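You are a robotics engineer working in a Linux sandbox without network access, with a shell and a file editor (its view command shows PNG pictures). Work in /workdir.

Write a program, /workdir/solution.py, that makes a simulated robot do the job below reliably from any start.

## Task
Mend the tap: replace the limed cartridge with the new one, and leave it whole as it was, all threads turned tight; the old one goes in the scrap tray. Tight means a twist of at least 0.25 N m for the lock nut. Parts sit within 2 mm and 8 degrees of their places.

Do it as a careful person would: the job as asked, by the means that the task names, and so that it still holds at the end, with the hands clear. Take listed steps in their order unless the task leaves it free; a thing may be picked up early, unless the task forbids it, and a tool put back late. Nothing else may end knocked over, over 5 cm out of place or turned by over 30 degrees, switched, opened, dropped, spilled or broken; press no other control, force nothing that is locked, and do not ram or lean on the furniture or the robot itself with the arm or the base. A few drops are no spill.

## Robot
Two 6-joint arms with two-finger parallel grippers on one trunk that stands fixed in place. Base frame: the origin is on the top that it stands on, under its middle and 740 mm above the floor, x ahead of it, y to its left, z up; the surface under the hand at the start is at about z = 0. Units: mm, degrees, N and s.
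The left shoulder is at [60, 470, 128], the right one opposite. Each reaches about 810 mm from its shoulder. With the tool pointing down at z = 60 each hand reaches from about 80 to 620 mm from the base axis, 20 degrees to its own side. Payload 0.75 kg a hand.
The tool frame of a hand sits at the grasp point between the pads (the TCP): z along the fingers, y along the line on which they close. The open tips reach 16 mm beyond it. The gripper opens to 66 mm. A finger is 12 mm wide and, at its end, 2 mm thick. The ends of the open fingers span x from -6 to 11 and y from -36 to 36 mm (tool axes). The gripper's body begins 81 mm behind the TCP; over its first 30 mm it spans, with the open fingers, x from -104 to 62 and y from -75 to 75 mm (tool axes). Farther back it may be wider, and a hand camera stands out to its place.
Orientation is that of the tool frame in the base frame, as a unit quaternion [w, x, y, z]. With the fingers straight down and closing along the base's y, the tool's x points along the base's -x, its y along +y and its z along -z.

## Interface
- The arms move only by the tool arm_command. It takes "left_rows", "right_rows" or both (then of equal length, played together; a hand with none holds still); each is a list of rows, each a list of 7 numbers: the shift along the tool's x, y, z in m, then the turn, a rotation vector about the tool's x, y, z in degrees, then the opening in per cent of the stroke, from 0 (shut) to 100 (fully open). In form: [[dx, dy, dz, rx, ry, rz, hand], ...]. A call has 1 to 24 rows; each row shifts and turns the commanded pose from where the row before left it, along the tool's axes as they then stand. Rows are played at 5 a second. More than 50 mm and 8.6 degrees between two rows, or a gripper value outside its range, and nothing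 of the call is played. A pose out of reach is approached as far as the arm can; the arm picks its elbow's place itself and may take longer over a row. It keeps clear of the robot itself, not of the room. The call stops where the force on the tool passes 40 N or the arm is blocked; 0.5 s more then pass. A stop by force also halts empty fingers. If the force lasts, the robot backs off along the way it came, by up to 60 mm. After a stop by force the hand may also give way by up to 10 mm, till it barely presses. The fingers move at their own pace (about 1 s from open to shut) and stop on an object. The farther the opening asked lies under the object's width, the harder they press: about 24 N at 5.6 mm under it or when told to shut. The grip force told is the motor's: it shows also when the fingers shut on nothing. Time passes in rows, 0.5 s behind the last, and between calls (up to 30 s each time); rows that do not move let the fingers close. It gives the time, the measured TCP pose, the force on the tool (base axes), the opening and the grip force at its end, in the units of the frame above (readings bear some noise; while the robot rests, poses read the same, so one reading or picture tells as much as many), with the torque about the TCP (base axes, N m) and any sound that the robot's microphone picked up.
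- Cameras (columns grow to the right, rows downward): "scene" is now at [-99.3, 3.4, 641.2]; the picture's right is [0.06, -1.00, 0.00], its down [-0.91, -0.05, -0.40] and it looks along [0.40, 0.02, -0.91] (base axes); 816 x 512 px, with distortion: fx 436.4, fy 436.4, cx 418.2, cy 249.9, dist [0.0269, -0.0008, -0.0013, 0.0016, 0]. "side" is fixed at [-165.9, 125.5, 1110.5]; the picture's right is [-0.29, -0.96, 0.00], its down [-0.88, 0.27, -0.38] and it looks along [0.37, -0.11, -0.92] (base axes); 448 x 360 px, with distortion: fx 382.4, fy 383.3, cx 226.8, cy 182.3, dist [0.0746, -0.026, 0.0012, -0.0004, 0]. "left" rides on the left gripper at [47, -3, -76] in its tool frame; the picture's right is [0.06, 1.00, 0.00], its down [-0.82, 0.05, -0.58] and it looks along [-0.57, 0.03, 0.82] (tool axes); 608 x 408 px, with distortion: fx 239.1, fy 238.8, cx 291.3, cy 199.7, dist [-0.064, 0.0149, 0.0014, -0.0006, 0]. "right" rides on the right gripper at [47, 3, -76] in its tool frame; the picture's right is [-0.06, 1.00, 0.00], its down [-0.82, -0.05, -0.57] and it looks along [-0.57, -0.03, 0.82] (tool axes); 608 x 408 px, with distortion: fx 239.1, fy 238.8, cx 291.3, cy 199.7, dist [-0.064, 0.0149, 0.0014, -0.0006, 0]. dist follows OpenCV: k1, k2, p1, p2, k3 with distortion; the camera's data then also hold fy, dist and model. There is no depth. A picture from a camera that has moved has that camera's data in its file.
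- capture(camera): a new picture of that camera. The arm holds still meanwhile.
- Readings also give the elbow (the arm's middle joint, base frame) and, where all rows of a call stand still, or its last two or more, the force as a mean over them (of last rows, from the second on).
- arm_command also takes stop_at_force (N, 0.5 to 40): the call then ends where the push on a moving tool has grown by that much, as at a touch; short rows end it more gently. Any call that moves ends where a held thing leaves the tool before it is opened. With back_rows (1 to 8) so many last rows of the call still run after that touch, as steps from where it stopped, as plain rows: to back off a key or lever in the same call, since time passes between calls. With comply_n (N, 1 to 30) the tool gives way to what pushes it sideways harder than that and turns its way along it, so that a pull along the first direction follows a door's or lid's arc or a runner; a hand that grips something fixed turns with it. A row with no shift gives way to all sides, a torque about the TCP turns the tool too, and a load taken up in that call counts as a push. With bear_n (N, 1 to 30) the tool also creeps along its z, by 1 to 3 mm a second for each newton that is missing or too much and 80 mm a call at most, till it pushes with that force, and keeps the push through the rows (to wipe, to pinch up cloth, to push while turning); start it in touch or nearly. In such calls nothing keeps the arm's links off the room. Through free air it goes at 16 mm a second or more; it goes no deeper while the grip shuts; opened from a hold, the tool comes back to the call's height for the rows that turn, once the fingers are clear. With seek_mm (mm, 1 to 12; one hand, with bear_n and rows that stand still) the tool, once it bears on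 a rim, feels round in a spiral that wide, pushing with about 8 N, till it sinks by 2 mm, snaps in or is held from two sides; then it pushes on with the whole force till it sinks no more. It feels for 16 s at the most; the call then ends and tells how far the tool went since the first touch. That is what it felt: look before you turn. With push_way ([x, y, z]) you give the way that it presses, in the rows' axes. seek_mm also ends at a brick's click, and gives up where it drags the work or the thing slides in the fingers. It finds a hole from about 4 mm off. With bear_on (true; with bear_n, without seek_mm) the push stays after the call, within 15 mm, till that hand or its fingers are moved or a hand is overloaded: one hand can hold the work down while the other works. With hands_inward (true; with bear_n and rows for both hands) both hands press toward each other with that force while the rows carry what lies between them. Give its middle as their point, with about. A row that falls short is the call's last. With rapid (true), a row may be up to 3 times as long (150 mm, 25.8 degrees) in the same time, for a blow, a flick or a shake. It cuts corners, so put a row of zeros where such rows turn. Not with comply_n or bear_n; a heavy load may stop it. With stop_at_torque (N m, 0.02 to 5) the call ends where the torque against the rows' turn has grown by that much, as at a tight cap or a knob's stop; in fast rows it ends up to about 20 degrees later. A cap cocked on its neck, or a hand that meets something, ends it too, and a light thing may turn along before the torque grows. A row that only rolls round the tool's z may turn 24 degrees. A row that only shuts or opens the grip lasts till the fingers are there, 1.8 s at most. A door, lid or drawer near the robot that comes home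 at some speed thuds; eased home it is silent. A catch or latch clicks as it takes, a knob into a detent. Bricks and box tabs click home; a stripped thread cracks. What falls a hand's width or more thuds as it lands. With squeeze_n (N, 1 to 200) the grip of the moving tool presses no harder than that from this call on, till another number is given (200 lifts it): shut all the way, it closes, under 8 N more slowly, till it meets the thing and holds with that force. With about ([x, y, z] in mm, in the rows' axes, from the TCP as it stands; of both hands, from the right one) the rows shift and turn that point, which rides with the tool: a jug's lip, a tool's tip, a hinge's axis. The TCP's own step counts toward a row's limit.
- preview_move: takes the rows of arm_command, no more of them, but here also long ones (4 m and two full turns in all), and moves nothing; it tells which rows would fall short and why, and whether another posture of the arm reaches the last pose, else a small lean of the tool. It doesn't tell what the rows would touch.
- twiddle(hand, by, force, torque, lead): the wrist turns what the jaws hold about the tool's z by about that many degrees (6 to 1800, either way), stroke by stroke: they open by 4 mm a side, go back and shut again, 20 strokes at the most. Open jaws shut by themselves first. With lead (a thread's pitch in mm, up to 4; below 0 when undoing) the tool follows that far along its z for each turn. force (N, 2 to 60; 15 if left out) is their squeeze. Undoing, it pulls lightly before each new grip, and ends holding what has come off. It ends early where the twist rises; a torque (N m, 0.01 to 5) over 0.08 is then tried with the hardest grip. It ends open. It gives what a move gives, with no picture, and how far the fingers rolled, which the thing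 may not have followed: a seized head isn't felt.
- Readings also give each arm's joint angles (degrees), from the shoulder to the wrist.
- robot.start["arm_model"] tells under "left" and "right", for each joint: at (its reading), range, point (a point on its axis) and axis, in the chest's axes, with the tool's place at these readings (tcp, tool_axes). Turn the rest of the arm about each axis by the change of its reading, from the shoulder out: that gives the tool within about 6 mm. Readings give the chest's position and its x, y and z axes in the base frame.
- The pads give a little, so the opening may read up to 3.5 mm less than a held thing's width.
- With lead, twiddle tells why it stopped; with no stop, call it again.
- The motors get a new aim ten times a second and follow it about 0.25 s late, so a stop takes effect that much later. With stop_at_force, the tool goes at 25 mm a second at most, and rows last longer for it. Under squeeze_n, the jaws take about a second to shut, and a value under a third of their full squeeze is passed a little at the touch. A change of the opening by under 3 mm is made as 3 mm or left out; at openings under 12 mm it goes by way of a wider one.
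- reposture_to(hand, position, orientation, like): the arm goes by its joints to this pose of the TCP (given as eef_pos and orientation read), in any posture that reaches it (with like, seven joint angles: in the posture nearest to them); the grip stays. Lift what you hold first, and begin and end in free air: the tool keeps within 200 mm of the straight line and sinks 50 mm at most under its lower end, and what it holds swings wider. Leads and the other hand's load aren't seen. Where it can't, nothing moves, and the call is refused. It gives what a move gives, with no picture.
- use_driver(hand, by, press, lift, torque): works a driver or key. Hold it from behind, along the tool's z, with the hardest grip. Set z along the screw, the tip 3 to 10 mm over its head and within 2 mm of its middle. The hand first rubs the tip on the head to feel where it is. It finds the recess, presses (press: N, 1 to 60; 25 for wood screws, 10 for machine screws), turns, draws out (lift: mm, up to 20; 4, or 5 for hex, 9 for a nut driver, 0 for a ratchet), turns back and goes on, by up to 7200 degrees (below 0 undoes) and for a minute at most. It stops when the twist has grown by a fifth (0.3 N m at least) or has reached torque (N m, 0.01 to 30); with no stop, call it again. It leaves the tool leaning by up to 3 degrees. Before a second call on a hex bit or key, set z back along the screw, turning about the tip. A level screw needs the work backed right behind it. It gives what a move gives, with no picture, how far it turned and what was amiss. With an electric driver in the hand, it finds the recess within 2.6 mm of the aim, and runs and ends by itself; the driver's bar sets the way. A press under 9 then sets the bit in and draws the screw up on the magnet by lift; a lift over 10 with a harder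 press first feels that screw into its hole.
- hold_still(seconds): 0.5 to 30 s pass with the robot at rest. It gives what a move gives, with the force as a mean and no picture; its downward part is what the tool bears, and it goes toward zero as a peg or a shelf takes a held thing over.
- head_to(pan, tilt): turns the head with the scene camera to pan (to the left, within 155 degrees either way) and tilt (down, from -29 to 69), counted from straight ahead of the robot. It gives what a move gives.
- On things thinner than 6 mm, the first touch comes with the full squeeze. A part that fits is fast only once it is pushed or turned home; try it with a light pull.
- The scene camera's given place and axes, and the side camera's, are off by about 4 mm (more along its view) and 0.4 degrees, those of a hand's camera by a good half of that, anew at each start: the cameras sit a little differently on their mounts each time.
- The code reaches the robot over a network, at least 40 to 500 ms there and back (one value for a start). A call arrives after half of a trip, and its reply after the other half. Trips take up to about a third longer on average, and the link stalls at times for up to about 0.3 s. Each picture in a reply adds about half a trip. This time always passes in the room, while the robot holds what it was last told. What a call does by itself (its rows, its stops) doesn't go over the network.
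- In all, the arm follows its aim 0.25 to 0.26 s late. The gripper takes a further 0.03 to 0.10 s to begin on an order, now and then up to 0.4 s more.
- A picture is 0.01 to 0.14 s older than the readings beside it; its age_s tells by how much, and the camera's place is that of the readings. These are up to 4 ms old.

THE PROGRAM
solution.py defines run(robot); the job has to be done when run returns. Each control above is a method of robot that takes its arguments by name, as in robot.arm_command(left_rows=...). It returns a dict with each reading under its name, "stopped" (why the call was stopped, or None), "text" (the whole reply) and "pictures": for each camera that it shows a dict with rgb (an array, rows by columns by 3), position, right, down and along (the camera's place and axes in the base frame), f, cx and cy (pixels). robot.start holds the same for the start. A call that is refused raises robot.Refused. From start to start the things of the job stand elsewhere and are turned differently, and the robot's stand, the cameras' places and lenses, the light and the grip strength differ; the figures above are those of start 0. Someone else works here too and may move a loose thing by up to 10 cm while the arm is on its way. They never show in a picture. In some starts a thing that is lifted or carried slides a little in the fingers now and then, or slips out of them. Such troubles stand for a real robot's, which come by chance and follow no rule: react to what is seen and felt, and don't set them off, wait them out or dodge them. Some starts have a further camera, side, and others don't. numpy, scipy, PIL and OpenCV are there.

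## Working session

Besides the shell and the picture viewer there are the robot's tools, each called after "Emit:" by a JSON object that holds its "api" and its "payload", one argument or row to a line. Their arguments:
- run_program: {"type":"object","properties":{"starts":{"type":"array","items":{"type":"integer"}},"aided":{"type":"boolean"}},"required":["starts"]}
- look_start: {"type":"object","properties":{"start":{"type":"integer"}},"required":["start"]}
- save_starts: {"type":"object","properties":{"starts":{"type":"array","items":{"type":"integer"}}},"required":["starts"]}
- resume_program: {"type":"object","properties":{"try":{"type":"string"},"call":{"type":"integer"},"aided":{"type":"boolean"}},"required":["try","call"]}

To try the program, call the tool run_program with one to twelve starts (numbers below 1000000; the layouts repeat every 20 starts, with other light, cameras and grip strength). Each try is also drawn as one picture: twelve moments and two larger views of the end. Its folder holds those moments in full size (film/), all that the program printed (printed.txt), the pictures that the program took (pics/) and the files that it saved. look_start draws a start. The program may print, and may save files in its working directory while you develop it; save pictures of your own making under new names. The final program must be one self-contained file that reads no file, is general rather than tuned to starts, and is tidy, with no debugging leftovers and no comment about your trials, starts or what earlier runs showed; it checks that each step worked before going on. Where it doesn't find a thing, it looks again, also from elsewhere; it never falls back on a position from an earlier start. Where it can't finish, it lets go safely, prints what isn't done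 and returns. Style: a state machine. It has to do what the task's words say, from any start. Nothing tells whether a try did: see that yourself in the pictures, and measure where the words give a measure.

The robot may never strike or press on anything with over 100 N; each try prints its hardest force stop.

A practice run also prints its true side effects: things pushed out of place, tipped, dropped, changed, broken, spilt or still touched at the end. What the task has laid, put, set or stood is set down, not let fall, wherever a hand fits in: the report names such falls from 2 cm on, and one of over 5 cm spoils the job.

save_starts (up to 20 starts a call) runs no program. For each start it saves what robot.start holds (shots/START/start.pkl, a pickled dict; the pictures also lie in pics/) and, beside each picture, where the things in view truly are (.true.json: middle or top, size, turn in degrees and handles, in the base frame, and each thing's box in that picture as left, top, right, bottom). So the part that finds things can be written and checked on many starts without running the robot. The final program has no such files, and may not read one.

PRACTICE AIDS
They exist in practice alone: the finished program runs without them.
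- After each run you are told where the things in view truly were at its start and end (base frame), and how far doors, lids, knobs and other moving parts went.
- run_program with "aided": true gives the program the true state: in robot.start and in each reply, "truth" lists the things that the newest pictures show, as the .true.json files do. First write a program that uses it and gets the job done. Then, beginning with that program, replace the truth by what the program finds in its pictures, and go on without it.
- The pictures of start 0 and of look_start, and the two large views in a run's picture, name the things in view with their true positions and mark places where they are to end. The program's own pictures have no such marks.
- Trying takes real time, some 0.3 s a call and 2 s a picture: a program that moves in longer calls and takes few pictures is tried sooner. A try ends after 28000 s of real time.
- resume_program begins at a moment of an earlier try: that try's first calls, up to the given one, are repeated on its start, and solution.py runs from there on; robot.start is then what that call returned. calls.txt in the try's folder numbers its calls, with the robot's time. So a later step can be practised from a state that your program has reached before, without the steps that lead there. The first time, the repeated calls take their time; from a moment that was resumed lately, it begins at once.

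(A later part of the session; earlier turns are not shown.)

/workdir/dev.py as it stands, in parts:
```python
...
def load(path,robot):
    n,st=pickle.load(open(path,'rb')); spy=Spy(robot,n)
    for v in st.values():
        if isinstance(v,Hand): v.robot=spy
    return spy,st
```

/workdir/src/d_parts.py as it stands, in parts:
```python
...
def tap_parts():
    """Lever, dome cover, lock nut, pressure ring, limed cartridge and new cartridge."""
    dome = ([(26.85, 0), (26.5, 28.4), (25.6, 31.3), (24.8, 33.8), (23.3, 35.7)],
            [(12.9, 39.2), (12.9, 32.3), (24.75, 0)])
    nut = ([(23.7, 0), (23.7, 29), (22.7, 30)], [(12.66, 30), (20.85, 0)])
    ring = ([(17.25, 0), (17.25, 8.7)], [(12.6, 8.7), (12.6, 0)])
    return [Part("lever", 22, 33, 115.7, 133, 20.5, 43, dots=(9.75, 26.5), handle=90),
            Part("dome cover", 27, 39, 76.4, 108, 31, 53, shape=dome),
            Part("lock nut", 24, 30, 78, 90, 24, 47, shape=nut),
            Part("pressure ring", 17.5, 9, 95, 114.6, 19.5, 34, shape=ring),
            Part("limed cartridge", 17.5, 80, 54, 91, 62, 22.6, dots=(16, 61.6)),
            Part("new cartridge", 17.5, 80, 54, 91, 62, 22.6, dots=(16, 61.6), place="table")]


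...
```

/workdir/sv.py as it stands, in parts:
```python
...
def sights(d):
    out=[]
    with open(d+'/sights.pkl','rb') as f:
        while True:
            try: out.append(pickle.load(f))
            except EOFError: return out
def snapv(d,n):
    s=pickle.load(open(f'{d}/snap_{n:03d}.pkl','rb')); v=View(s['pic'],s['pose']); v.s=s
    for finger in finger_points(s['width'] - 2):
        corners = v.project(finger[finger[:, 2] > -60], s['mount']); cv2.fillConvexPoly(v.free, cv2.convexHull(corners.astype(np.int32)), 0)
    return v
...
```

View /workdir/v/m.png

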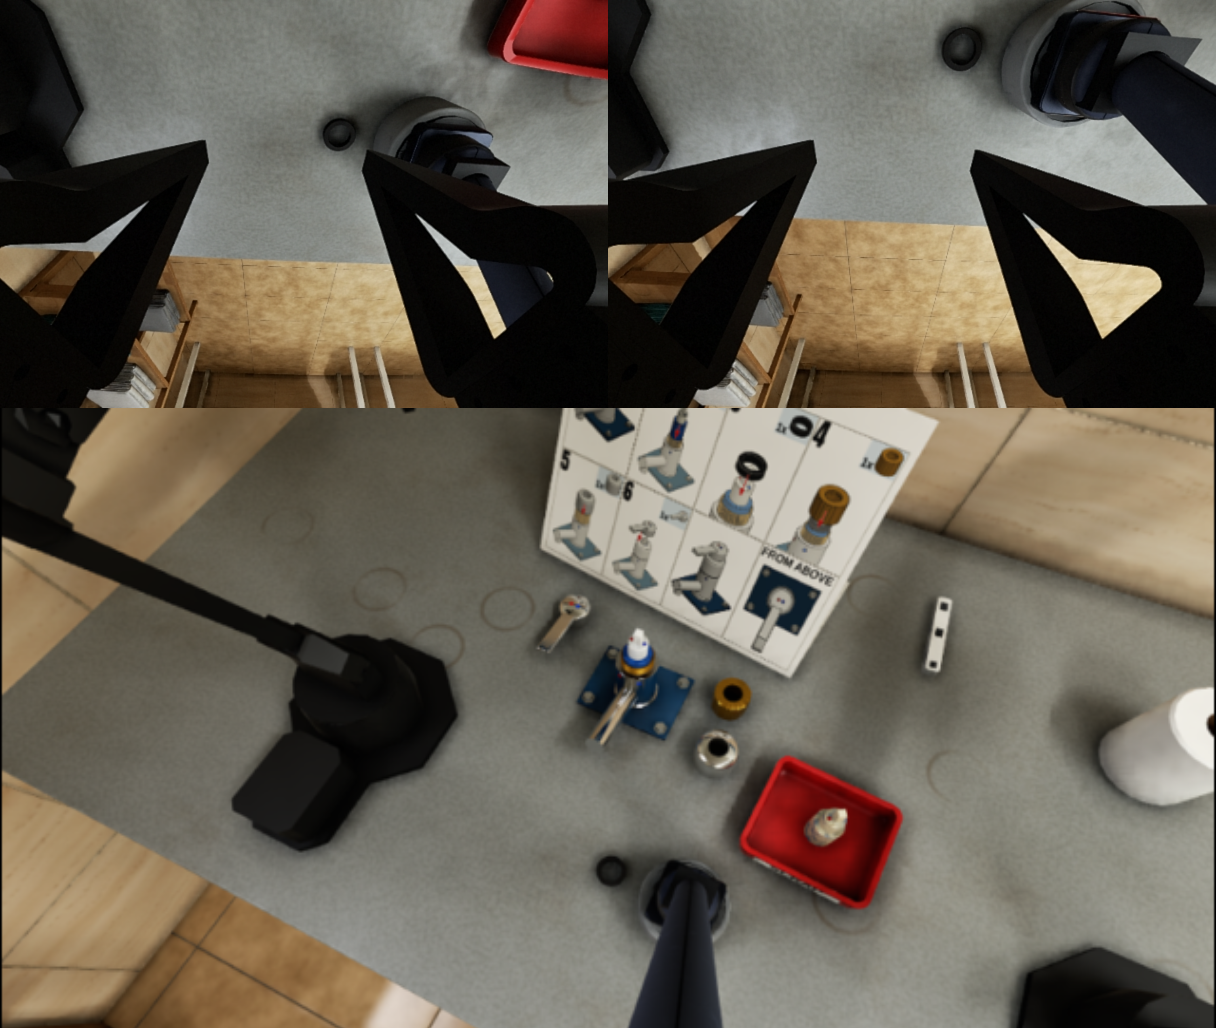

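```bash
cd /workdir && f(){ grep -a -B$3 -A$4 -m$5 "$2" runs/042_start$1/out.txt | sed 's/  */ /g' | cut -c1-125; echo; }; f 0 'missed the limed' 16 0 1; f 5 'in the way to the limed' 12 0 1; f 2 'does not go on' 26 0 1
```

```text
 [163] r22 [-97.3 -55.1 168.9][2.1 10.1] y46.5 F=[-1 -8 -2] Mz=-0.03 w=66.0 
 [164] LOOK limed cartridge=[-114.2 -74.7 40. ]/136.0
 sight_dots limed cartridge: [-105.4 -87.7 8.2][0. 0.] y-128.7
 [165] r3 [-97. -54.6 173.1][2.2 11.2] y46.6 F=[-1 -9 -3] Mz=0.11 w=66.0 
 [166] r3 [-104.4 -87.6 172.7][0.2 2.8] y51.6 F=[ 0 -3 -2] Mz=-0.05 w=66.0 
 [167] r4 sforce=12 [-104.2 -88. 158.3][0.2 1.6] y51.6 F=[-1 -8 -4] Mz=0.04 w=66.0 STOP row 2 (right hand): the force on the 
 [168] r3 sforce=12 [-105.3 -86.8 121.4][-0.1 -0.3] y51.3 F=[0 4 2] Mz=0.04 w=66.0 
 [169] LOOK limed cartridge=[-114.2 -74.7 40. ]/136.0
 sight_dots limed cartridge: [-109.4 -84.8 5.7][0. 0.] y-129.1
 [170] r1 opening=40.6 [-105.1 -87. 120.7][-0. -0.4] y51.3 F=[ 0 -2 0] Mz=0.01 w=41.0 
 [171] r2 sforce=12 [-110. -83.5 109.5][0.1 0.1] y51.2 F=[1 7 1] Mz=0.09 w=41.0 
 [172] LOOK limed cartridge=[-114.2 -74.7 40. ]/136.0
 sight_dots limed cartridge: [-108.9 -84.1 5.7][0. 0.] y-128.9
 [173] r5 sforce=12 [-108. -84.6 70.2][-0.1 -0.3] y51.5 F=[0 3 2] Mz=-0.03 w=41.0 
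 [174] r2 [-107.6 -82.9 63.1][-0.1 -0.3] y51.5 F=[0 6 1] Mz=0.04 w=41.0 
 [175] r1 opening=0 [-107.2 -82.9 62.8][0. -0.3] y51.4 F=[0 4 2] Mz=0.02 w=33.5 
!! TROUBLE Trouble the fingers missed the limed cartridge

 [164] r1 opening=66 [65.3 -640.8 324.6][-0.7 -0.] y0.3 F=[0 0 0] Mz=-0.03 w=65.9 
 [165] r22 [-100.9 -54. 167.3][2.2 10.1] y46.4 F=[-1 -9 -2] Mz=-0.03 w=65.9 
 [166] LOOK limed cartridge=[-113. -73.1 40. ]/135.0
 sight_dots limed cartridge: [-113.9 -71. -0.8][0. 0.] y-133.4
 [167] r3 [-101.8 -53.3 175.6][2.2 11.5] y46.7 F=[-1 -8 -3] Mz=-0.08 w=65.9 
 [168] r2 [-111.7 -71.2 179.6][0.4 7.1] y46.7 F=[ 0 0 -2] Mz=0.09 w=65.9 
 [169] r5 sforce=12 [-112.2 -67.9 118.5][0.2 0.6] y46.7 F=[-1 -7 0] Mz=0.11 w=65.9 
 [170] LOOK limed cartridge=[-113. -73.1 40. ]/135.0
 sight_dots limed cartridge: [-114.4 -71.5 -0.2][0. 0.] y-133.8
 [171] r1 opening=40.6 [-112.4 -68.1 118.9][0.1 0.4] y46.6 F=[ 0 -3 0] Mz=0.01 w=40.9 
 [172] r3 sforce=12 [-113.2 -70.2 90.8][-0.2 -1.1] y46.2 F=[-1 -7 -2] Mz=-0.03 w=40.9 STOP row 3 (right hand): the force on t
 [173] r1 sforce=12 [-112.9 -69.1 93.6][-0. -0.6] y46.2 F=[ 0 -4 0] Mz=0.01 w=40.9 STOP row 1 (right hand): the force on the 
!! TROUBLE Trouble something is in the way to the limed cartridge

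 [237] l2 [0.3 -0.9 127.1][1. 0.6] y-171.0 F=[ 1 -2 1] Mz=0.02 w=22.5 
 [238] l2 [0.1 -0.6 124.9][0.9 0.7] y-171.0 F=[ 0 -1 2] Mz=0.02 w=22.5 
 [239] l2 [-0. -0.8 122.5][1. 0.6] y-171.1 F=[ 1 -1 4] Mz=0.0 w=22.5 
 [240] l2 [0.1 -0.8 122.5][1. 0.6] y-171.1 F=[-2 3 5] Mz=-0.01 w=22.5 
 [241] l2 [0. -0.7 122.5][1. 0.6] y-171.1 F=[ 2 -2 10] Mz=0.04 w=22.5 
 [242] l23 bear_n=1.8 [-0.2 -0.3 122.4][0.9 0.6] y-171.6 F=[ 2 -1 6] Mz=-0.04 w=22.5 
 [243] l2 [-0.1 -0.3 122.5][0.9 0.5] y-171.6 F=[ 3 -4 9] Mz=-0.06 w=22.5 
 [244] l2 [-0. -0.2 122.6][1.1 0.2] y-171.5 F=[ 1 -2 9] Mz=-0.05 w=22.5 
 [245] l2 [-0. -0.2 122.5][1.1 0.2] y-171.4 F=[ 1 0 11] Mz=-0.11 w=22.5 
 [246] l23 bear_n=1.8 [-0. -0.1 122.5][0.9 0.5] y-171.6 F=[0 2 2] Mz=-0.13 w=22.5 
 [247] l2 [0. -0.2 122.6][0.9 0.5] y-171.4 F=[0 0 7] Mz=-0.1 w=22.5 
 [248] l2 [-0. -0. 122.5][1. 0.4] y-171.3 F=[ 2 -2 9] Mz=-0.08 w=22.5 
 [249] l23 bear_n=1.8 [0.1 0.1 122.5][0.7 0.4] y-171.3 F=[-1 2 0] Mz=-0.1 w=22.5 
 [250] l2 [0. 0. 122.5][0.7 0.4] y-171.2 F=[ 1 -3 8] Mz=-0.04 w=22.5 
 [251] l2 [0. 0. 122.5][0.7 0.4] y-171.2 F=[ 0 -1 7] Mz=-0.04 w=22.5 
 [252] l23 bear_n=1.8 [0. 0. 122.5][0.6 0.5] y-171.4 F=[ 2 -3 2] Mz=-0.11 w=22.5 
 [253] l2 [0. -0. 122.5][0.6 0.5] y-171.3 F=[ 4 -2 7] Mz=-0.12 w=22.5 
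 [254] l2 [-0. 0.2 122.5][0.7 0.4] y-171.0 F=[ 4 -4 9] Mz=-0.1 w=22.5 
 [255] l23 bear_n=1.8 [-0.2 0.3 122.3][0.3 0.5] y-171.3 F=[-1 0 -2] Mz=-0.14 w=22.5 
 [256] l2 [-0.5 -0.2 121.5][0.3 0.6] y-171.0 F=[0 1 1] Mz=-0.06 w=22.5 
 [257] l2 [-0.5 -0.2 121.][0.5 0.5] y-170.9 F=[ 1 -1 5] Mz=0.05 w=22.5 
 [258] l23 bear_n=1.8 [0.1 0.8 118.5][0.7 0.6] y-171.3 F=[ 2 -1 2] Mz=-0.13 w=22.5 
 [259] l2 [0.4 0.5 118.5][0.8 0.5] y-170.9 F=[ 3 -4 9] Mz=-0.08 w=22.5 
 [260] l2 [0.3 0.6 118.5][0.9 0.4] y-170.9 F=[0 1 7] Mz=-0.01 w=22.5 
 [261] l2 [0.3 0.6 118.5][0.9 0.4] y-170.9 F=[ 2 -3 12] Mz=-0.02 w=22.5 
 [262] l7 [0.3 0.6 184.5][0.9 0.3] y-171.1 F=[-6 8 -4] Mz=0.07 w=22.5 
!! TROUBLE Trouble the new cartridge does not go on
```

```bash
cd /workdir && for s in 0 2 5 7 9 12; do echo "# $s"; awk '/== fit new/{f=1} /== inspect|TROUBLE/{if(f)print; f=0} f' runs/042_start$s/out.txt | grep -a 'LOOK\|sight_dots\|_tilt\|bear_n\|==\|TROUBLE' | sed 's/  */ /g;s/ \[[0-9]*\] //;s/l23 bear_n=1.8/G/;s/\]\[[^]]*\] y\(-*[0-9.]*\) F.*/] \1/;s/new cartridge//;s/(call.*//' | tr '\n' '|' | cut -c1-900; echo; done
```

```text
# 0
== fit  |LOOK cartridge=[ 7.8 0.3 157. ]/-101.0| sight_dots : [3.4 1.6 63.][0. 0.] y-175.5| cartridge_tilt [5.1 1.7 63.][-1.6 -0.1] y-175.5|G [-3.5 0.9 149.5] -175.9|G [-5.4 3.9 149.8] -176.7|G [-4.2 2.5 149.3] -176.9|G [-4.7 3.2 149.2] -176.8|G [-5. 3.1 149.6] -176.6|G [-5.7 3. 149.] -176.9|G [-5.9 2.9 149.2] -176.8|!! TROUBLE Trouble the  does not go on|== fit  |LOOK cartridge=[ 8.8 -1.7 160. ]/-100.0| sight_dots : [2.2 0.6 62.5][0. 0.] y-172.0| cartridge_tilt [13.6 2.2 61.4][-10.6 -1.5] y-172.0|== park  |LOOK cartridge=[ 8.8 -1.7 160. ]/-100.0| sight_dots : [2.2 0.6 62.6][0. 0.] y-172.0| cartridge_tilt [13.6 2.2 61.5][-10.6 -1.5] y-172.0|!! TROUBLE Trouble the  has to be taken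 anew|== fit  |LOOK cartridge=[ 0.8 -1.7 158. ]/-91.0| sight_dots : [0.6 0.3 61.4][0. 0.] y180.0| cartridge_tilt [-0.7 0.3 61.4][1.2 -0.] y180.0|G [-0.3 0. 147.8] -179.1|G [-1.1 0.3 130.3] -179.6|l4 bear_n=5 [-0.

# 2
== fit  |LOOK cartridge=[ -2.9 -4.3 159. ]/-111.0| sight_dots : [1.6 0.4 61.6][0. 0.] y-160.1| cartridge_tilt [-1.2 -0.7 61.5][2.6 1.] y-160.1|G [0.1 -1.1 149.6] -170.9|G [-0.2 -0.3 122.4] -171.6|G [-0. -0.1 122.5] -171.6|G [0.1 0.1 122.5] -171.3|G [0. 0. 122.5] -171.4|G [-0.2 0.3 122.3] -171.3|G [0.1 0.8 118.5] -171.3|!! TROUBLE Trouble the  does not go on|== fit  |LOOK cartridge=[ -3.9 -1.3 155. ]/-98.0| sight_dots : [0. 0.1 63.9][0. 0.] y-171.6| cartridge_tilt [-2.1 -0.2 63.8][2. 0.3] y-171.6|G [0.1 0.1 146.2] -173.2|l4 bear_n=5 [-0. 0.5 118.4] -173.3|== inspect  |

# 5
== fit  |LOOK cartridge=[ -1. -1.1 150. ]/-135.0| sight_dots : [1.4 0.8 64.6][0. 0.] y-139.9| cartridge_tilt [-1.5 -1.7 64.5][2.8 2.3] y-139.9|== park  |LOOK cartridge=[ -1. -1.1 150. ]/-135.0| sight_dots : [1.4 0.8 64.7][0. 0.] y-139.8| cartridge_tilt [-1.6 -1.7 64.6][2.7 2.3] y-139.8|!! TROUBLE Trouble the  has to be taken anew|== fit  |LOOK cartridge=[ 2. -1.1 160. ]/-90.0| sight_dots : [1.3 0.2 61.2][0. 0.] y180.0| cartridge_tilt [-0.8 0.2 61.2][2. -0.] y180.0|G [0.3 0.4 146.6] -179.4|G [-0.6 0.9 146.4] 180.0|G [-0.4 1.8 146.5] -179.5|G [-1.6 2.9 146.8] -179.6|G [-2.4 3.8 146.7] -179.6|G [-1.1 3. 146.6] -179.1|G [-1.9 3.1 146.4] -179.1|l4 bear_n=5 [-1.7 -0. 114.3] -179.1|== inspect  |

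# 7
== fit  |LOOK cartridge=[ 1.2 2.9 154. ]/-112.0| sight_dots : [1.4 0.6 63.][0. 0.] y-160.2| cartridge_tilt [-1. -0.3 62.9][2.3 0.8] y-160.2|G [0.8 1.2 151.3] -159.1|G [-2.3 0.7 144.5] -159.6|G [-0.3 1.3 120.2] -159.6|G [-0.1 1.6 120.2] -159.2|G [0. 1.6 120.2] -159.1|G [0. 1.6 120.3] -159.0|G [0.1 1.8 120.3] -158.6|!! TROUBLE Trouble the  does not go on|== fit  |LOOK cartridge=[ 0.2 2.9 153. ]/-110.0| sight_dots : [1.1 0.4 63.4][0. 0.] y-160.9| cartridge_tilt [-1.4 -0.5 63.3][2.3 0.8] y-160.9|G [-0.3 0.4 151.3] -160.1|G [-2.7 2.1 141.] -160.8|G [-0.1 1.6 120.1] -160.7|G [-0.1 1.8 120.1] -160.3|G [-0.3 1.6 120.1] -160.0|G [-0.2 1.8 120.1] -160.0|G [-0.5 1.8 120.2] -160.4|!! TROUBLE Trouble the  does not go on|== fit  |LOOK cartridge=[ 2.2 2.9 158. ]/-108.0| sight_dots : [1.2 0.3 63.6][0. 0.] y-161.9| cartridge_tilt [-1.7 -0.6 63.5][2.7 0.9] y-161.9|G [-0.2 0.9 151.3] -161.4|G [-1.4 0.6 136

# 9
== fit  |LOOK cartridge=[ 2.8 1.4 161. ]/-95.0| sight_dots : [0.4 0.1 60.8][0. 0.] y-174.6| cartridge_tilt [-1.4 -0. 60.8][1.6 0.1] y-174.6|G [0.7 0.9 146.4] -174.2|G [-2.1 1.5 146.3] -174.5|G [-3.6 0.5 141.9] -174.9|l4 bear_n=5 [-0.5 0.8 114.1] -174.8|== inspect  |

# 12
== fit  |LOOK cartridge=[ 4.7 -2. 159. ]/-90.0| sight_dots : [1.4 0.1 61.5][0. 0.] y-179.9| cartridge_tilt [-0.3 0.1 61.5][1.6 0.] y-179.9|G [-0.7 -1. 147.] -179.6|G [-3.2 -0.3 131.2] 179.8|l4 bear_n=5 [-1.5 -0.3 115.2] -179.8|== inspect  |
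```

```bash
cd /workdir && cat > t25.py <<'E'
from sv import *
import re
for s in (0,2,5,7,9,12):
    d=f'runs/042_start{s}'; out=[]
    for name,n,cam,pn,a,k,r in sights(d):
        if r is None: continue
        S=pickle.load(open(f'{d}/snap_{n:03d}.pkl','rb'))
        if S['side']!='left': continue
        t=[t for t in S['truth'] if t['name'].replace('tap ','')==pn.replace('new ','')]
        if not t: continue
        held=cam[2,3]<0
        P=S['tool']@r if held else r
        mid={'lever':16.3,'dome cover':18.6,'lock nut':15,'pressure ring':4.7}.get(pn,39.5)
        out.append(f"{pn[:3]}{'H' if held else 'T' if P[2,3]>30 else ''}{P[2,3]+mid-t[0]['centre'][2]:+.1f}")
    print(s,' '.join(out))
E
python3 t25.py; grep -a -A12 -m1 '== fit new' runs/042_start2/out.txt | sed 's/  */ /g' | cut -c1-150;  python3 sv.py 042 5 $(grep -a -A3 '== fit new' runs/042_start5/out.txt | grep -a LOOK | sed 's/.*\[\([0-9]*\)\] LOOK.*/\1/' | tr '\n' ' ')
```

```text
0 levH+0.4 domH+0.1 limT+0.4 locH+1.1 limT+0.9 preH+1.1 limH+0.4 new+0.3 new+4.2 new+0.9 newH+1.2 newH-0.1 newH-0.2 new-0.4 new+0.3 new+0.8 newH+1.3 newT+0.3 pre+1.3 pre+1.5 pre+1.8 preH+0.5 loc-3.0 loc-0.4 loc-0.1 locH+1.9 dom-3.8 dom+1.0 dom+0.5 domH+0.5 lev-1.0 lev-2.9 lev-0.5 levH-0.9 levT+1.4
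2 levH-1.7 domH-0.4 limT+0.3 locH+0.1 limT+0.1 preH-0.1 limH-0.3 new+0.4 new+3.8 new+3.2 newH+3.1 newH+0.6 newT+0.1 pre+2.7 pre-0.2 pre-0.5 preH+0.4 loc-3.4 loc-1.7 loc-1.0 locH+0.7 dom-6.7 dom-2.0 dom-2.0 domH-0.8 lev-1.7 lev-5.9 lev-6.2 levH-3.3 levT-0.9
5 levH-0.8 domH-1.2 limT+0.2 locH+0.8 limT-0.1 limT+31.1 preH-0.5 limH-0.3 new-0.5 new+9.2 new+8.4 newH+6.1 newH+6.0 new-0.8 new-1.1 new-0.9 newH-0.5 newT+0.1 pre+1.0 pre-0.9
7 levH-0.2 domH-0.4 limT-0.4 locH+1.0 limT+0.3 preH+0.1 limH-0.8 new+0.9 new+3.9 new+3.4 newH+3.0 newH+2.8 newH+2.6 newT-0.2 pre-2.6 pre-1.4 pre-0.7 preH-0.1 loc-3.7 loc-2.2 loc-1.1 locH+0.6 dom-4.7 dom-1.7 dom-0.9 domH-0.0 lev-1.7 lev-4.2 lev-3.2 levH-1.4 levT-3.1
9 levH-0.6 domH-1.1 limT-0.4 locH+0.8 limT+0.0 preH-0.2 limH-0.2 new-0.8 new+0.3 new-0.1 newH-0.4 newT+0.3 pre+1.1 pre-0.9 pre-1.2 preH+0.6 loc-0.8 loc+0.1 loc+0.9 locH+0.8 dom-3.2 dom-0.4 dom+0.2 domH-0.7 lev-1.1 lev-6.3 lev-4.0 levH+0.3 levT-2.5
12 levH+0.7 domH-0.2 limT-0.2 locH+0.7 limT-0.1 preH-0.2 limH+0.9 new-0.6 new-0.1 new+0.2 newH-0.3 newT-0.1 pre-0.6 pre-1.6 pre-1.6 preH+0.4 loc-2.6 loc-0.5 loc+0.0 locH+1.3 dom-3.9 dom-2.1 dom-2.2 domH-1.0 lev-1.0 lev-2.8 lev-2.4 levH-1.8 levT-3.8
== fit new cartridge (call 215, t=463)
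 [216] l13 [-0.5 -1.6 184.2][-0.1 -0.1] y-179.4 F=[-6 7 -3] Mz=0.06 w=22.5 
 [217] LOOK cartridge=[ -2.9 -4.3 159. ]/-111.0
 sight_dots new cartridge: [1.6 0.4 61.6][0. 0.] y-160.1
 cartridge_tilt [-1.2 -0.7 61.5][2.6 1.] y-160.1
 [218] l4 sforce=9 [-1.6 -1.8 177.5][0.1 0.1] y-176.0 F=[-4 5 -3] Mz=0.09 w=22.5 STOP row 3 (left hand): the force on the tool changed by as {'stopped
 [219] l3 sforce=9 [-2.5 -0.5 173.2][0.4 0.7] y-170.8 F=[-5 7 -3] Mz=0.06 w=22.5 STOP row 3 (left hand): the force on the tool changed by as {'stopped
 [220] l2 [0.6 -2.6 173.][1.2 0.2] y-170.8 F=[-1 1 1] Mz=0.06 w=22.5 
 [221] l2 [0.3 -1.6 167.8][1. 0.6] y-170.9 F=[ 2 -4 1] Mz=0.02 w=22.5 
 [222] l2 [0.7 -1.9 167.2][1.1 0.4] y-170.8 F=[2 0 2] Mz=0.05 w=22.5 
 [223] l2 [0.3 -1.4 161.8][0.9 0.7] y-170.9 F=[ 4 -5 2] Mz=0.02 w=22.5 
 [224] l2 [0.7 -2.1 161.5][1.1 0.5] y-170.9 F=[ 2 -2 1] Mz=0.04 w=22.5 
 [225] l2 [0.5 -1.5 156.][0.9 0.7] y-170.9 F=[ 4 -4 1] Mz=0.02 w=22.5 
```

View /workdir/v/m.png

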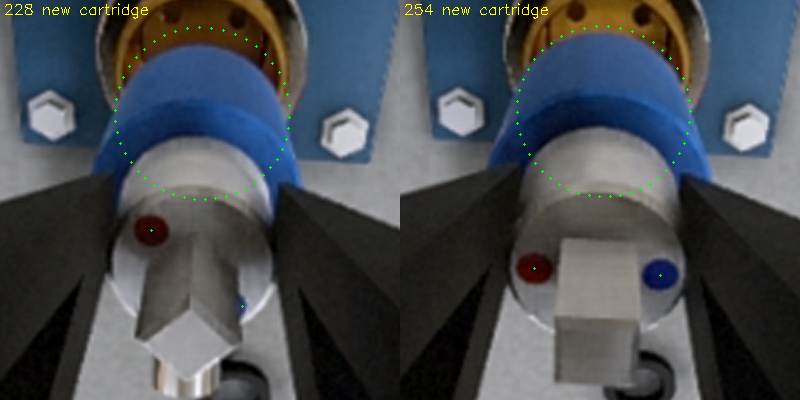

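```bash
cd /workdir && wc -l src/*.py header.txt tail_dev.py && cat header.txt && cat src/a_geom.py
```

```text
  136 src/a_geom.py
  178 src/b_view.py
  266 src/c_hand.py
  223 src/d_parts.py
  147 src/e_table.py
  569 src/f_job.py
    1 header.txt
  101 tail_dev.py
 1621 total
"""Mend the tap: take it apart, scrap the limed cartridge, put the new one in and build the tap up again."""
import itertools
import math
from dataclasses import dataclass

import cv2
import numpy as np
from scipy.ndimage import gaussian_filter1d, map_coordinates
from scipy.optimize import least_squares
from scipy.spatial.transform import Rotation

# ---------------------------------------------------------------- geometry (mm, degrees)

UP = np.array([0.0, 0.0, 1.0])
inv = np.linalg.inv
norm = np.linalg.norm


def rot(vector):
    """Rotation matrix of a rotation vector."""
    return cv2.Rodrigues(np.radians(np.asarray(vector, float)))[0]


def rotvec(matrix):
    return Rotation.from_matrix(matrix).as_rotvec(degrees=True)


def frame(position=(0, 0, 0), axes=None):
    pose = np.eye(4)
    pose[:3, 3] = position
    if axes is not None:
        pose[:3, :3] = axes
    return pose


def nudge(six):
    """The pose of a shift and a rotation vector."""
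    return frame(six[:3], rot(six[3:6]))


def apply(pose, points):
    return np.asarray(points, float) @ pose[:3, :3].T + pose[:3, 3]


def squared_up(matrix):
    u, _, v = np.linalg.svd(matrix)
    return u @ v


def wrap(angle):
    return (angle + 180.0) % 360.0 - 180.0


def heading(vector):
    return math.degrees(math.atan2(vector[1], vector[0]))


def unit(angle):
    return np.array([math.cos(math.radians(angle)), math.sin(math.radians(angle)), 0.0])


def pointing_down(position, yaw, lean=0.0):
    """Tool pose with the fingers down; at yaw 0 the hand camera is on the robot's side."""
    return frame(position, rot([0, 0, yaw]) @ np.diag([-1.0, 1.0, -1.0]) @ rot([0, lean, 0]))


def yaw_of(pose):
    return wrap(heading(pose[:3, 1]) - 90.0)


def shifted(pose, by):
    return frame(by) @ pose


def at_height(pose, z):
    return shifted(pose, [0, 0, z - pose[2, 3]])


def turned(position, yaw):
    return frame(position, rot([0, 0, yaw]))


def levelled(pose):
    return turned(pose[:3, 3], yaw_of(pose))


def tilt_of(pose):
    return math.degrees(math.acos(min(1.0, abs(pose[2, 2]))))


def circle(radius, z, count=48):
    angle = np.linspace(0, 2 * np.pi, count, endpoint=False)
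    return np.c_[radius * np.cos(angle), radius * np.sin(angle), np.full(count, float(z))]


class Kinematics:
    """The six joints of one arm, from the robot's arm model."""

    def __init__(self, model, chest):
        self.used = [i for i, axis in enumerate(model["axis"]) if any(axis)]
        self.at = np.array(model["at"])[self.used]
        self.limits = np.array(model["range"])[self.used]
        self.points = np.array(model["point"])[self.used] + chest
        axes = np.array(model["axis"])[self.used]
        self.axes = axes / norm(axes, axis=1)[:, None]
        self.tool = frame(np.array(model["tcp"]) + chest, squared_up(np.array(model["tool_axes"]).T))
        self.shoulder = self.points[1]

    def chain(self, q):
        """The tool's pose, and each joint's place and axis."""
        pose, points, axes = np.eye(4), [], []
        for point, axis, angle in zip(self.points, self.axes, q - self.at):
            points.append(apply(pose, point))
            axes.append(pose[:3, :3] @ axis)
            turn = rot(axis * angle)
            pose = pose @ frame(point - turn @ point, turn)
        return pose @ self.tool, np.array(points), np.array(axes)

    def pose(self, q):
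        return self.chain(q)[0]

    def linear(self, q, goal):
        """The Jacobian at q and what is left to the goal."""
        pose, points, axes = self.chain(q)
        jacobian = np.vstack([np.radians(np.cross(axes, pose[:3, 3] - points)).T, axes.T])
        return jacobian, np.r_[goal[:3, 3] - pose[:3, 3], rotvec(goal[:3, :3] @ pose[:3, :3].T)]

    def solve(self, goal, q):
        """Joint angles near q that reach the goal, or None."""
        for _ in range(40):
            jacobian, left = self.linear(q, goal)
            if norm(left) < 0.005:
                inside = np.all(q > self.limits[:, 0] + 1) and np.all(q < self.limits[:, 1] - 1)
                return q if inside else None
            step = np.linalg.solve(jacobian.T @ jacobian + 1e-4 * np.eye(6), jacobian.T @ left)
            q = q + step * min(1.0, 20.0 / np.abs(step).max())
        return None
```

```bash
cd /workdir && cat src/b_*.py
```

```text
# ---------------------------------------------------------------- pictures


class View:
    """A picture with its lens and the camera's pose."""

    def __init__(self, picture, pose=None):
        self.lens = np.array([[picture["f"], 0, picture["cx"]],
                              [0, picture.get("fy", picture["f"]), picture["cy"]], [0, 0, 1.0]])
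        self.dist = np.asarray(picture.get("dist", np.zeros(5)), float)
        told = squared_up(np.c_[picture["right"], picture["down"], picture["along"]])
        self.pose = frame(picture["position"], told) if pose is None else pose
        rgb = np.asarray(picture["rgb"], np.float32)
        self.height, self.width = rgb.shape[:2]
        self.rgb = rgb / self._cast(rgb)
        self.red, self.green, self.blue = (np.ascontiguousarray(self.rgb[..., i]) for i in range(3))
        self.grey = self.rgb.mean(2)
        self.blueness = (self.blue - self.red) / (self.blue + self.red + 20)
        self.vividness = (self.blue - self.green) / (self.blue + self.green + 20) * (self.blueness > 0.25)
        self.redness = (self.red - np.maximum(self.green, self.blue)) / (self.red + self.green + 20)
        self.free = np.ones(self.grey.shape, np.uint8)
        self._slopes = {}

    @staticmethod
    def _cast(rgb):
        """The colour of the grey table, scaled to a mean of one."""
        pixels = rgb[::4, ::4].reshape(-1, 3)
        level = pixels.mean(1, keepdims=True)
        tints = (pixels / (level + 1))[(level[:, 0] > 45) & (level[:, 0] < 235)]
        cast = np.ones(3, np.float32)
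        for width in (0.3, 0.15, 0.08):
            near = tints[np.abs(tints - cast).max(1) < width]
            if len(near) > 200:
                cast = np.median(near, 0)
        return cast / cast.mean()

    def slopes(self, sigma):
        """The colours' gradients along columns and rows, on a scale where shadows weigh like light."""
        if sigma not in self._slopes:
            soft = blurred(np.sqrt(self.rgb + 4), sigma)
            self._slopes[sigma] = cv2.Sobel(soft, -1, 1, 0, scale=1 / 8), cv2.Sobel(soft, -1, 0, 1, scale=1 / 8)
        return self._slopes[sigma]

    def project(self, points, pose=None):
        pose = self.pose if pose is None else pose
        local = (np.asarray(points, float) - pose[:3, 3]) @ pose[:3, :3]
        depth = np.maximum(local[..., 2], 1.0)
        x, y = np.clip(local[..., 0] / depth, -3, 3), np.clip(local[..., 1] / depth, -3, 3)
        k1, k2, p1, p2, k3 = self.dist
        r = x * x + y * y
        scale = 1 + r * (k1 + r * (k2 + r * k3))
        u = x * scale + 2 * p1 * x * y + p2 * (r + 2 * x * x)
        v = y * scale + p1 * (r + 2 * y * y) + 2 * p2 * x * y
        return np.stack([self.lens[0, 0] * u + self.lens[0, 2], self.lens[1, 1] * v + self.lens[1, 2]], -1)

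    def on_level(self, pixels, z, pose):
        """Where the pixels' rays meet the level z."""
        flat = cv2.undistortPointsIter(np.asarray(pixels, float).reshape(-1, 1, 2), self.lens, self.dist,
                                       None, None, (3, 30, 1e-8))[:, 0]
        rays, eye = np.c_[flat, np.ones(len(flat))] @ pose[:3, :3].T, pose[:3, 3]
        return eye + rays * ((z - eye[2]) / np.minimum(rays[:, 2], -1e-3))[:, None]

    def inside(self, pixels, margin=4):
        u, v = pixels[..., 0], pixels[..., 1]
        return (u > margin) & (v > margin) & (u < self.width - 1 - margin) & (v < self.height - 1 - margin)

    def shows(self, pixels):
        """Which pixels are in the picture and not behind a finger."""
        return self.inside(pixels, 1) & (sample(self.free, pixels) > 0)


def sample(image, pixels):
    return map_coordinates(image, [pixels[..., 1], pixels[..., 0]], order=1, mode="nearest")


def blurred(image, sigma):
    return cv2.GaussianBlur(np.asarray(image, np.float32), (0, 0), sigma)


def across_outline(view, camera, points, tangents):
    """The pixels of outline points and the directions across the outline."""
    pixels = view.project(points, camera)
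    along = view.project(points + tangents, camera) - pixels
    return pixels, np.stack([along[..., 1], -along[..., 0]], -1) / (norm(along, axis=-1)[..., None] + 1e-9)


def edge_errors(view, camera, edges):
    points, pixels, across = edges
    return ((view.project(points, camera) - pixels) * across).sum(1)


def tempered(errors, scale):
    """Errors whose squares grow ever more slowly beyond the scale, so that stray edges count for little."""
    return np.sign(errors) * scale * np.sqrt(np.log1p((errors / scale) ** 2))


def finger_edges(view, mount, reach):
    """Look across the open fingers' expected outline for the step from black: (points, pixels, normals)."""
    points, tangents = [], []
    for side in (-1, 1):
        for corner, way, steps, sense in (((-1.65, 33 * side, 16), (-0.167, 0, -1), range(3, 58, 3), -side),
                                          ((8.69, 33.78 * side, 16), (0.254, 0.241 * side, -1), range(3, 36, 2), side),
                                          ((0, 33 * side, 16.36), (1, 0, 0), range(6), side)):
            points += [corner + np.multiply(way, step) for step in steps]
            tangents += [np.multiply(way, sense)] * len(steps)
    points = np.array(points)
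    start, across = across_outline(view, mount, points, np.array(tangents))
    steps = np.arange(-reach - 3, reach + 1.01, 0.25)
    grey = sample(view.grey, start[:, None] + steps[None, :, None] * across[:, None])
    rise = gaussian_filter1d(grey, 3, axis=1, order=1)[:, 8:]
    peaks = (rise[:, 1:-1] > rise[:, :-2]) & (rise[:, 1:-1] >= rise[:, 2:]) & (rise[:, 1:-1] > 1)
    k = (peaks * rise[:, 1:-1] / (np.maximum.accumulate(grey, 1)[:, 1:-9] + 10)).argmax(1)
    good = peaks.any(1)
    return points[good], (start + steps[k + 9, None] * across)[good], across[good]


PLATE_HALF = (50.0, 65.0)
PLATE_TOP = 5.0


def plate_outline(eye, count=30):
    """Points on the plate's outline as seen from the eye, with outward normals (tap's frame)."""
    points, normals = [], []
    for axis, side in ((0, 1), (0, -1), (1, 1), (1, -1)):
        edge, normal = np.zeros((count, 3)), np.zeros((count, 3))
        edge[:, axis] = side * PLATE_HALF[axis]
        edge[:, 1 - axis] = np.linspace(-1, 1, count) * (PLATE_HALF[1 - axis] - 4)
        edge[:, 2] = 0.0 if side * eye[axis] > PLATE_HALF[axis] else PLATE_TOP
        normal[:, axis] = side
        points.append(edge)
        normals.append(normal)
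    return np.vstack(points), np.vstack(normals)


def plate_edges(view, camera, reach):
    """Look across the expected outline for the step from blue to table: (points, pixels, normals)."""
    points, normals = plate_outline(camera[:3, 3])
    start = view.project(points, camera)
    along = view.project(points + np.cross(normals, UP), camera) - start
    across = np.c_[along[:, 1], -along[:, 0]] / (norm(along, axis=1)[:, None] + 1e-9)
    across *= np.sign(((view.project(points + normals, camera) - start) * across).sum(1))[:, None]
    steps = np.arange(-reach - 4, reach + 4.01, 0.25)
    line = start[:, None] + steps[None, :, None] * across[:, None]
    rise = gaussian_filter1d(np.sqrt(sample(view.red, line) + 10), 3, axis=1, order=1)
    blue = gaussian_filter1d(sample(view.blueness, line), 2, axis=1)
    score = rise * (np.roll(blue, 10, 1) > 0.15) * (np.roll(blue, -10, 1) < 0.1)
    score[:, :16] = score[:, -16:] = 0
    row, k = np.arange(len(start)), score.argmax(1).clip(16, len(steps) - 17)
    before, peak, after = rise[row, k - 1], rise[row, k], rise[row, k + 1]
    offset = steps[k] + 0.25 * (before - after) / (2 * (before - 2 * peak + after) - 1e-9)
    pixels = start + offset[:, None] * across
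    good = (score[row, k] > 0.04) & (peak >= before) & (peak >= after) & view.inside(pixels)
    return points[good], pixels[good], across[good]


def track_plate(view, camera, search):
    """The plate's edges, found within `search` pixels of where the camera (tap's frame) expects them."""
    points, normals = plate_outline(camera[:3, 3])
    blue = blurred(view.blueness > 0.15, 1.5)
    inner, outer = view.project(points - 4 * normals, camera), view.project(points + 4 * normals, camera)
    span = np.arange(-search, search + 1, 2.0)
    shifts = np.stack(np.meshgrid(span, span), -1).reshape(-1, 1, 2)
    best = shifts[(sample(blue, inner + shifts) - sample(blue, outer + shifts)).sum(1).argmax(), 0]
    centre = view.project([0.0, 0.0, 0.0], camera)
    camera = shifted(camera, -view.on_level(centre + best, 0.0, camera)[0])
    change = np.zeros(6)
    for reach in (8, 4, 2):
        edges = plate_edges(view, nudge(change) @ camera, reach)
        if len(edges[0]) < 15:
            return None
        change = least_squares(
            lambda x: np.r_[tempered(edge_errors(view, nudge(x) @ camera, edges), 0.5), x[:3] / 20, x[3:] / 6], change).x
    camera = nudge(change) @ camera
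    good = np.abs(edge_errors(view, camera, edges)) < 0.8
    return (tuple(part[good] for part in edges), camera) if good.sum() >= 25 else None
```

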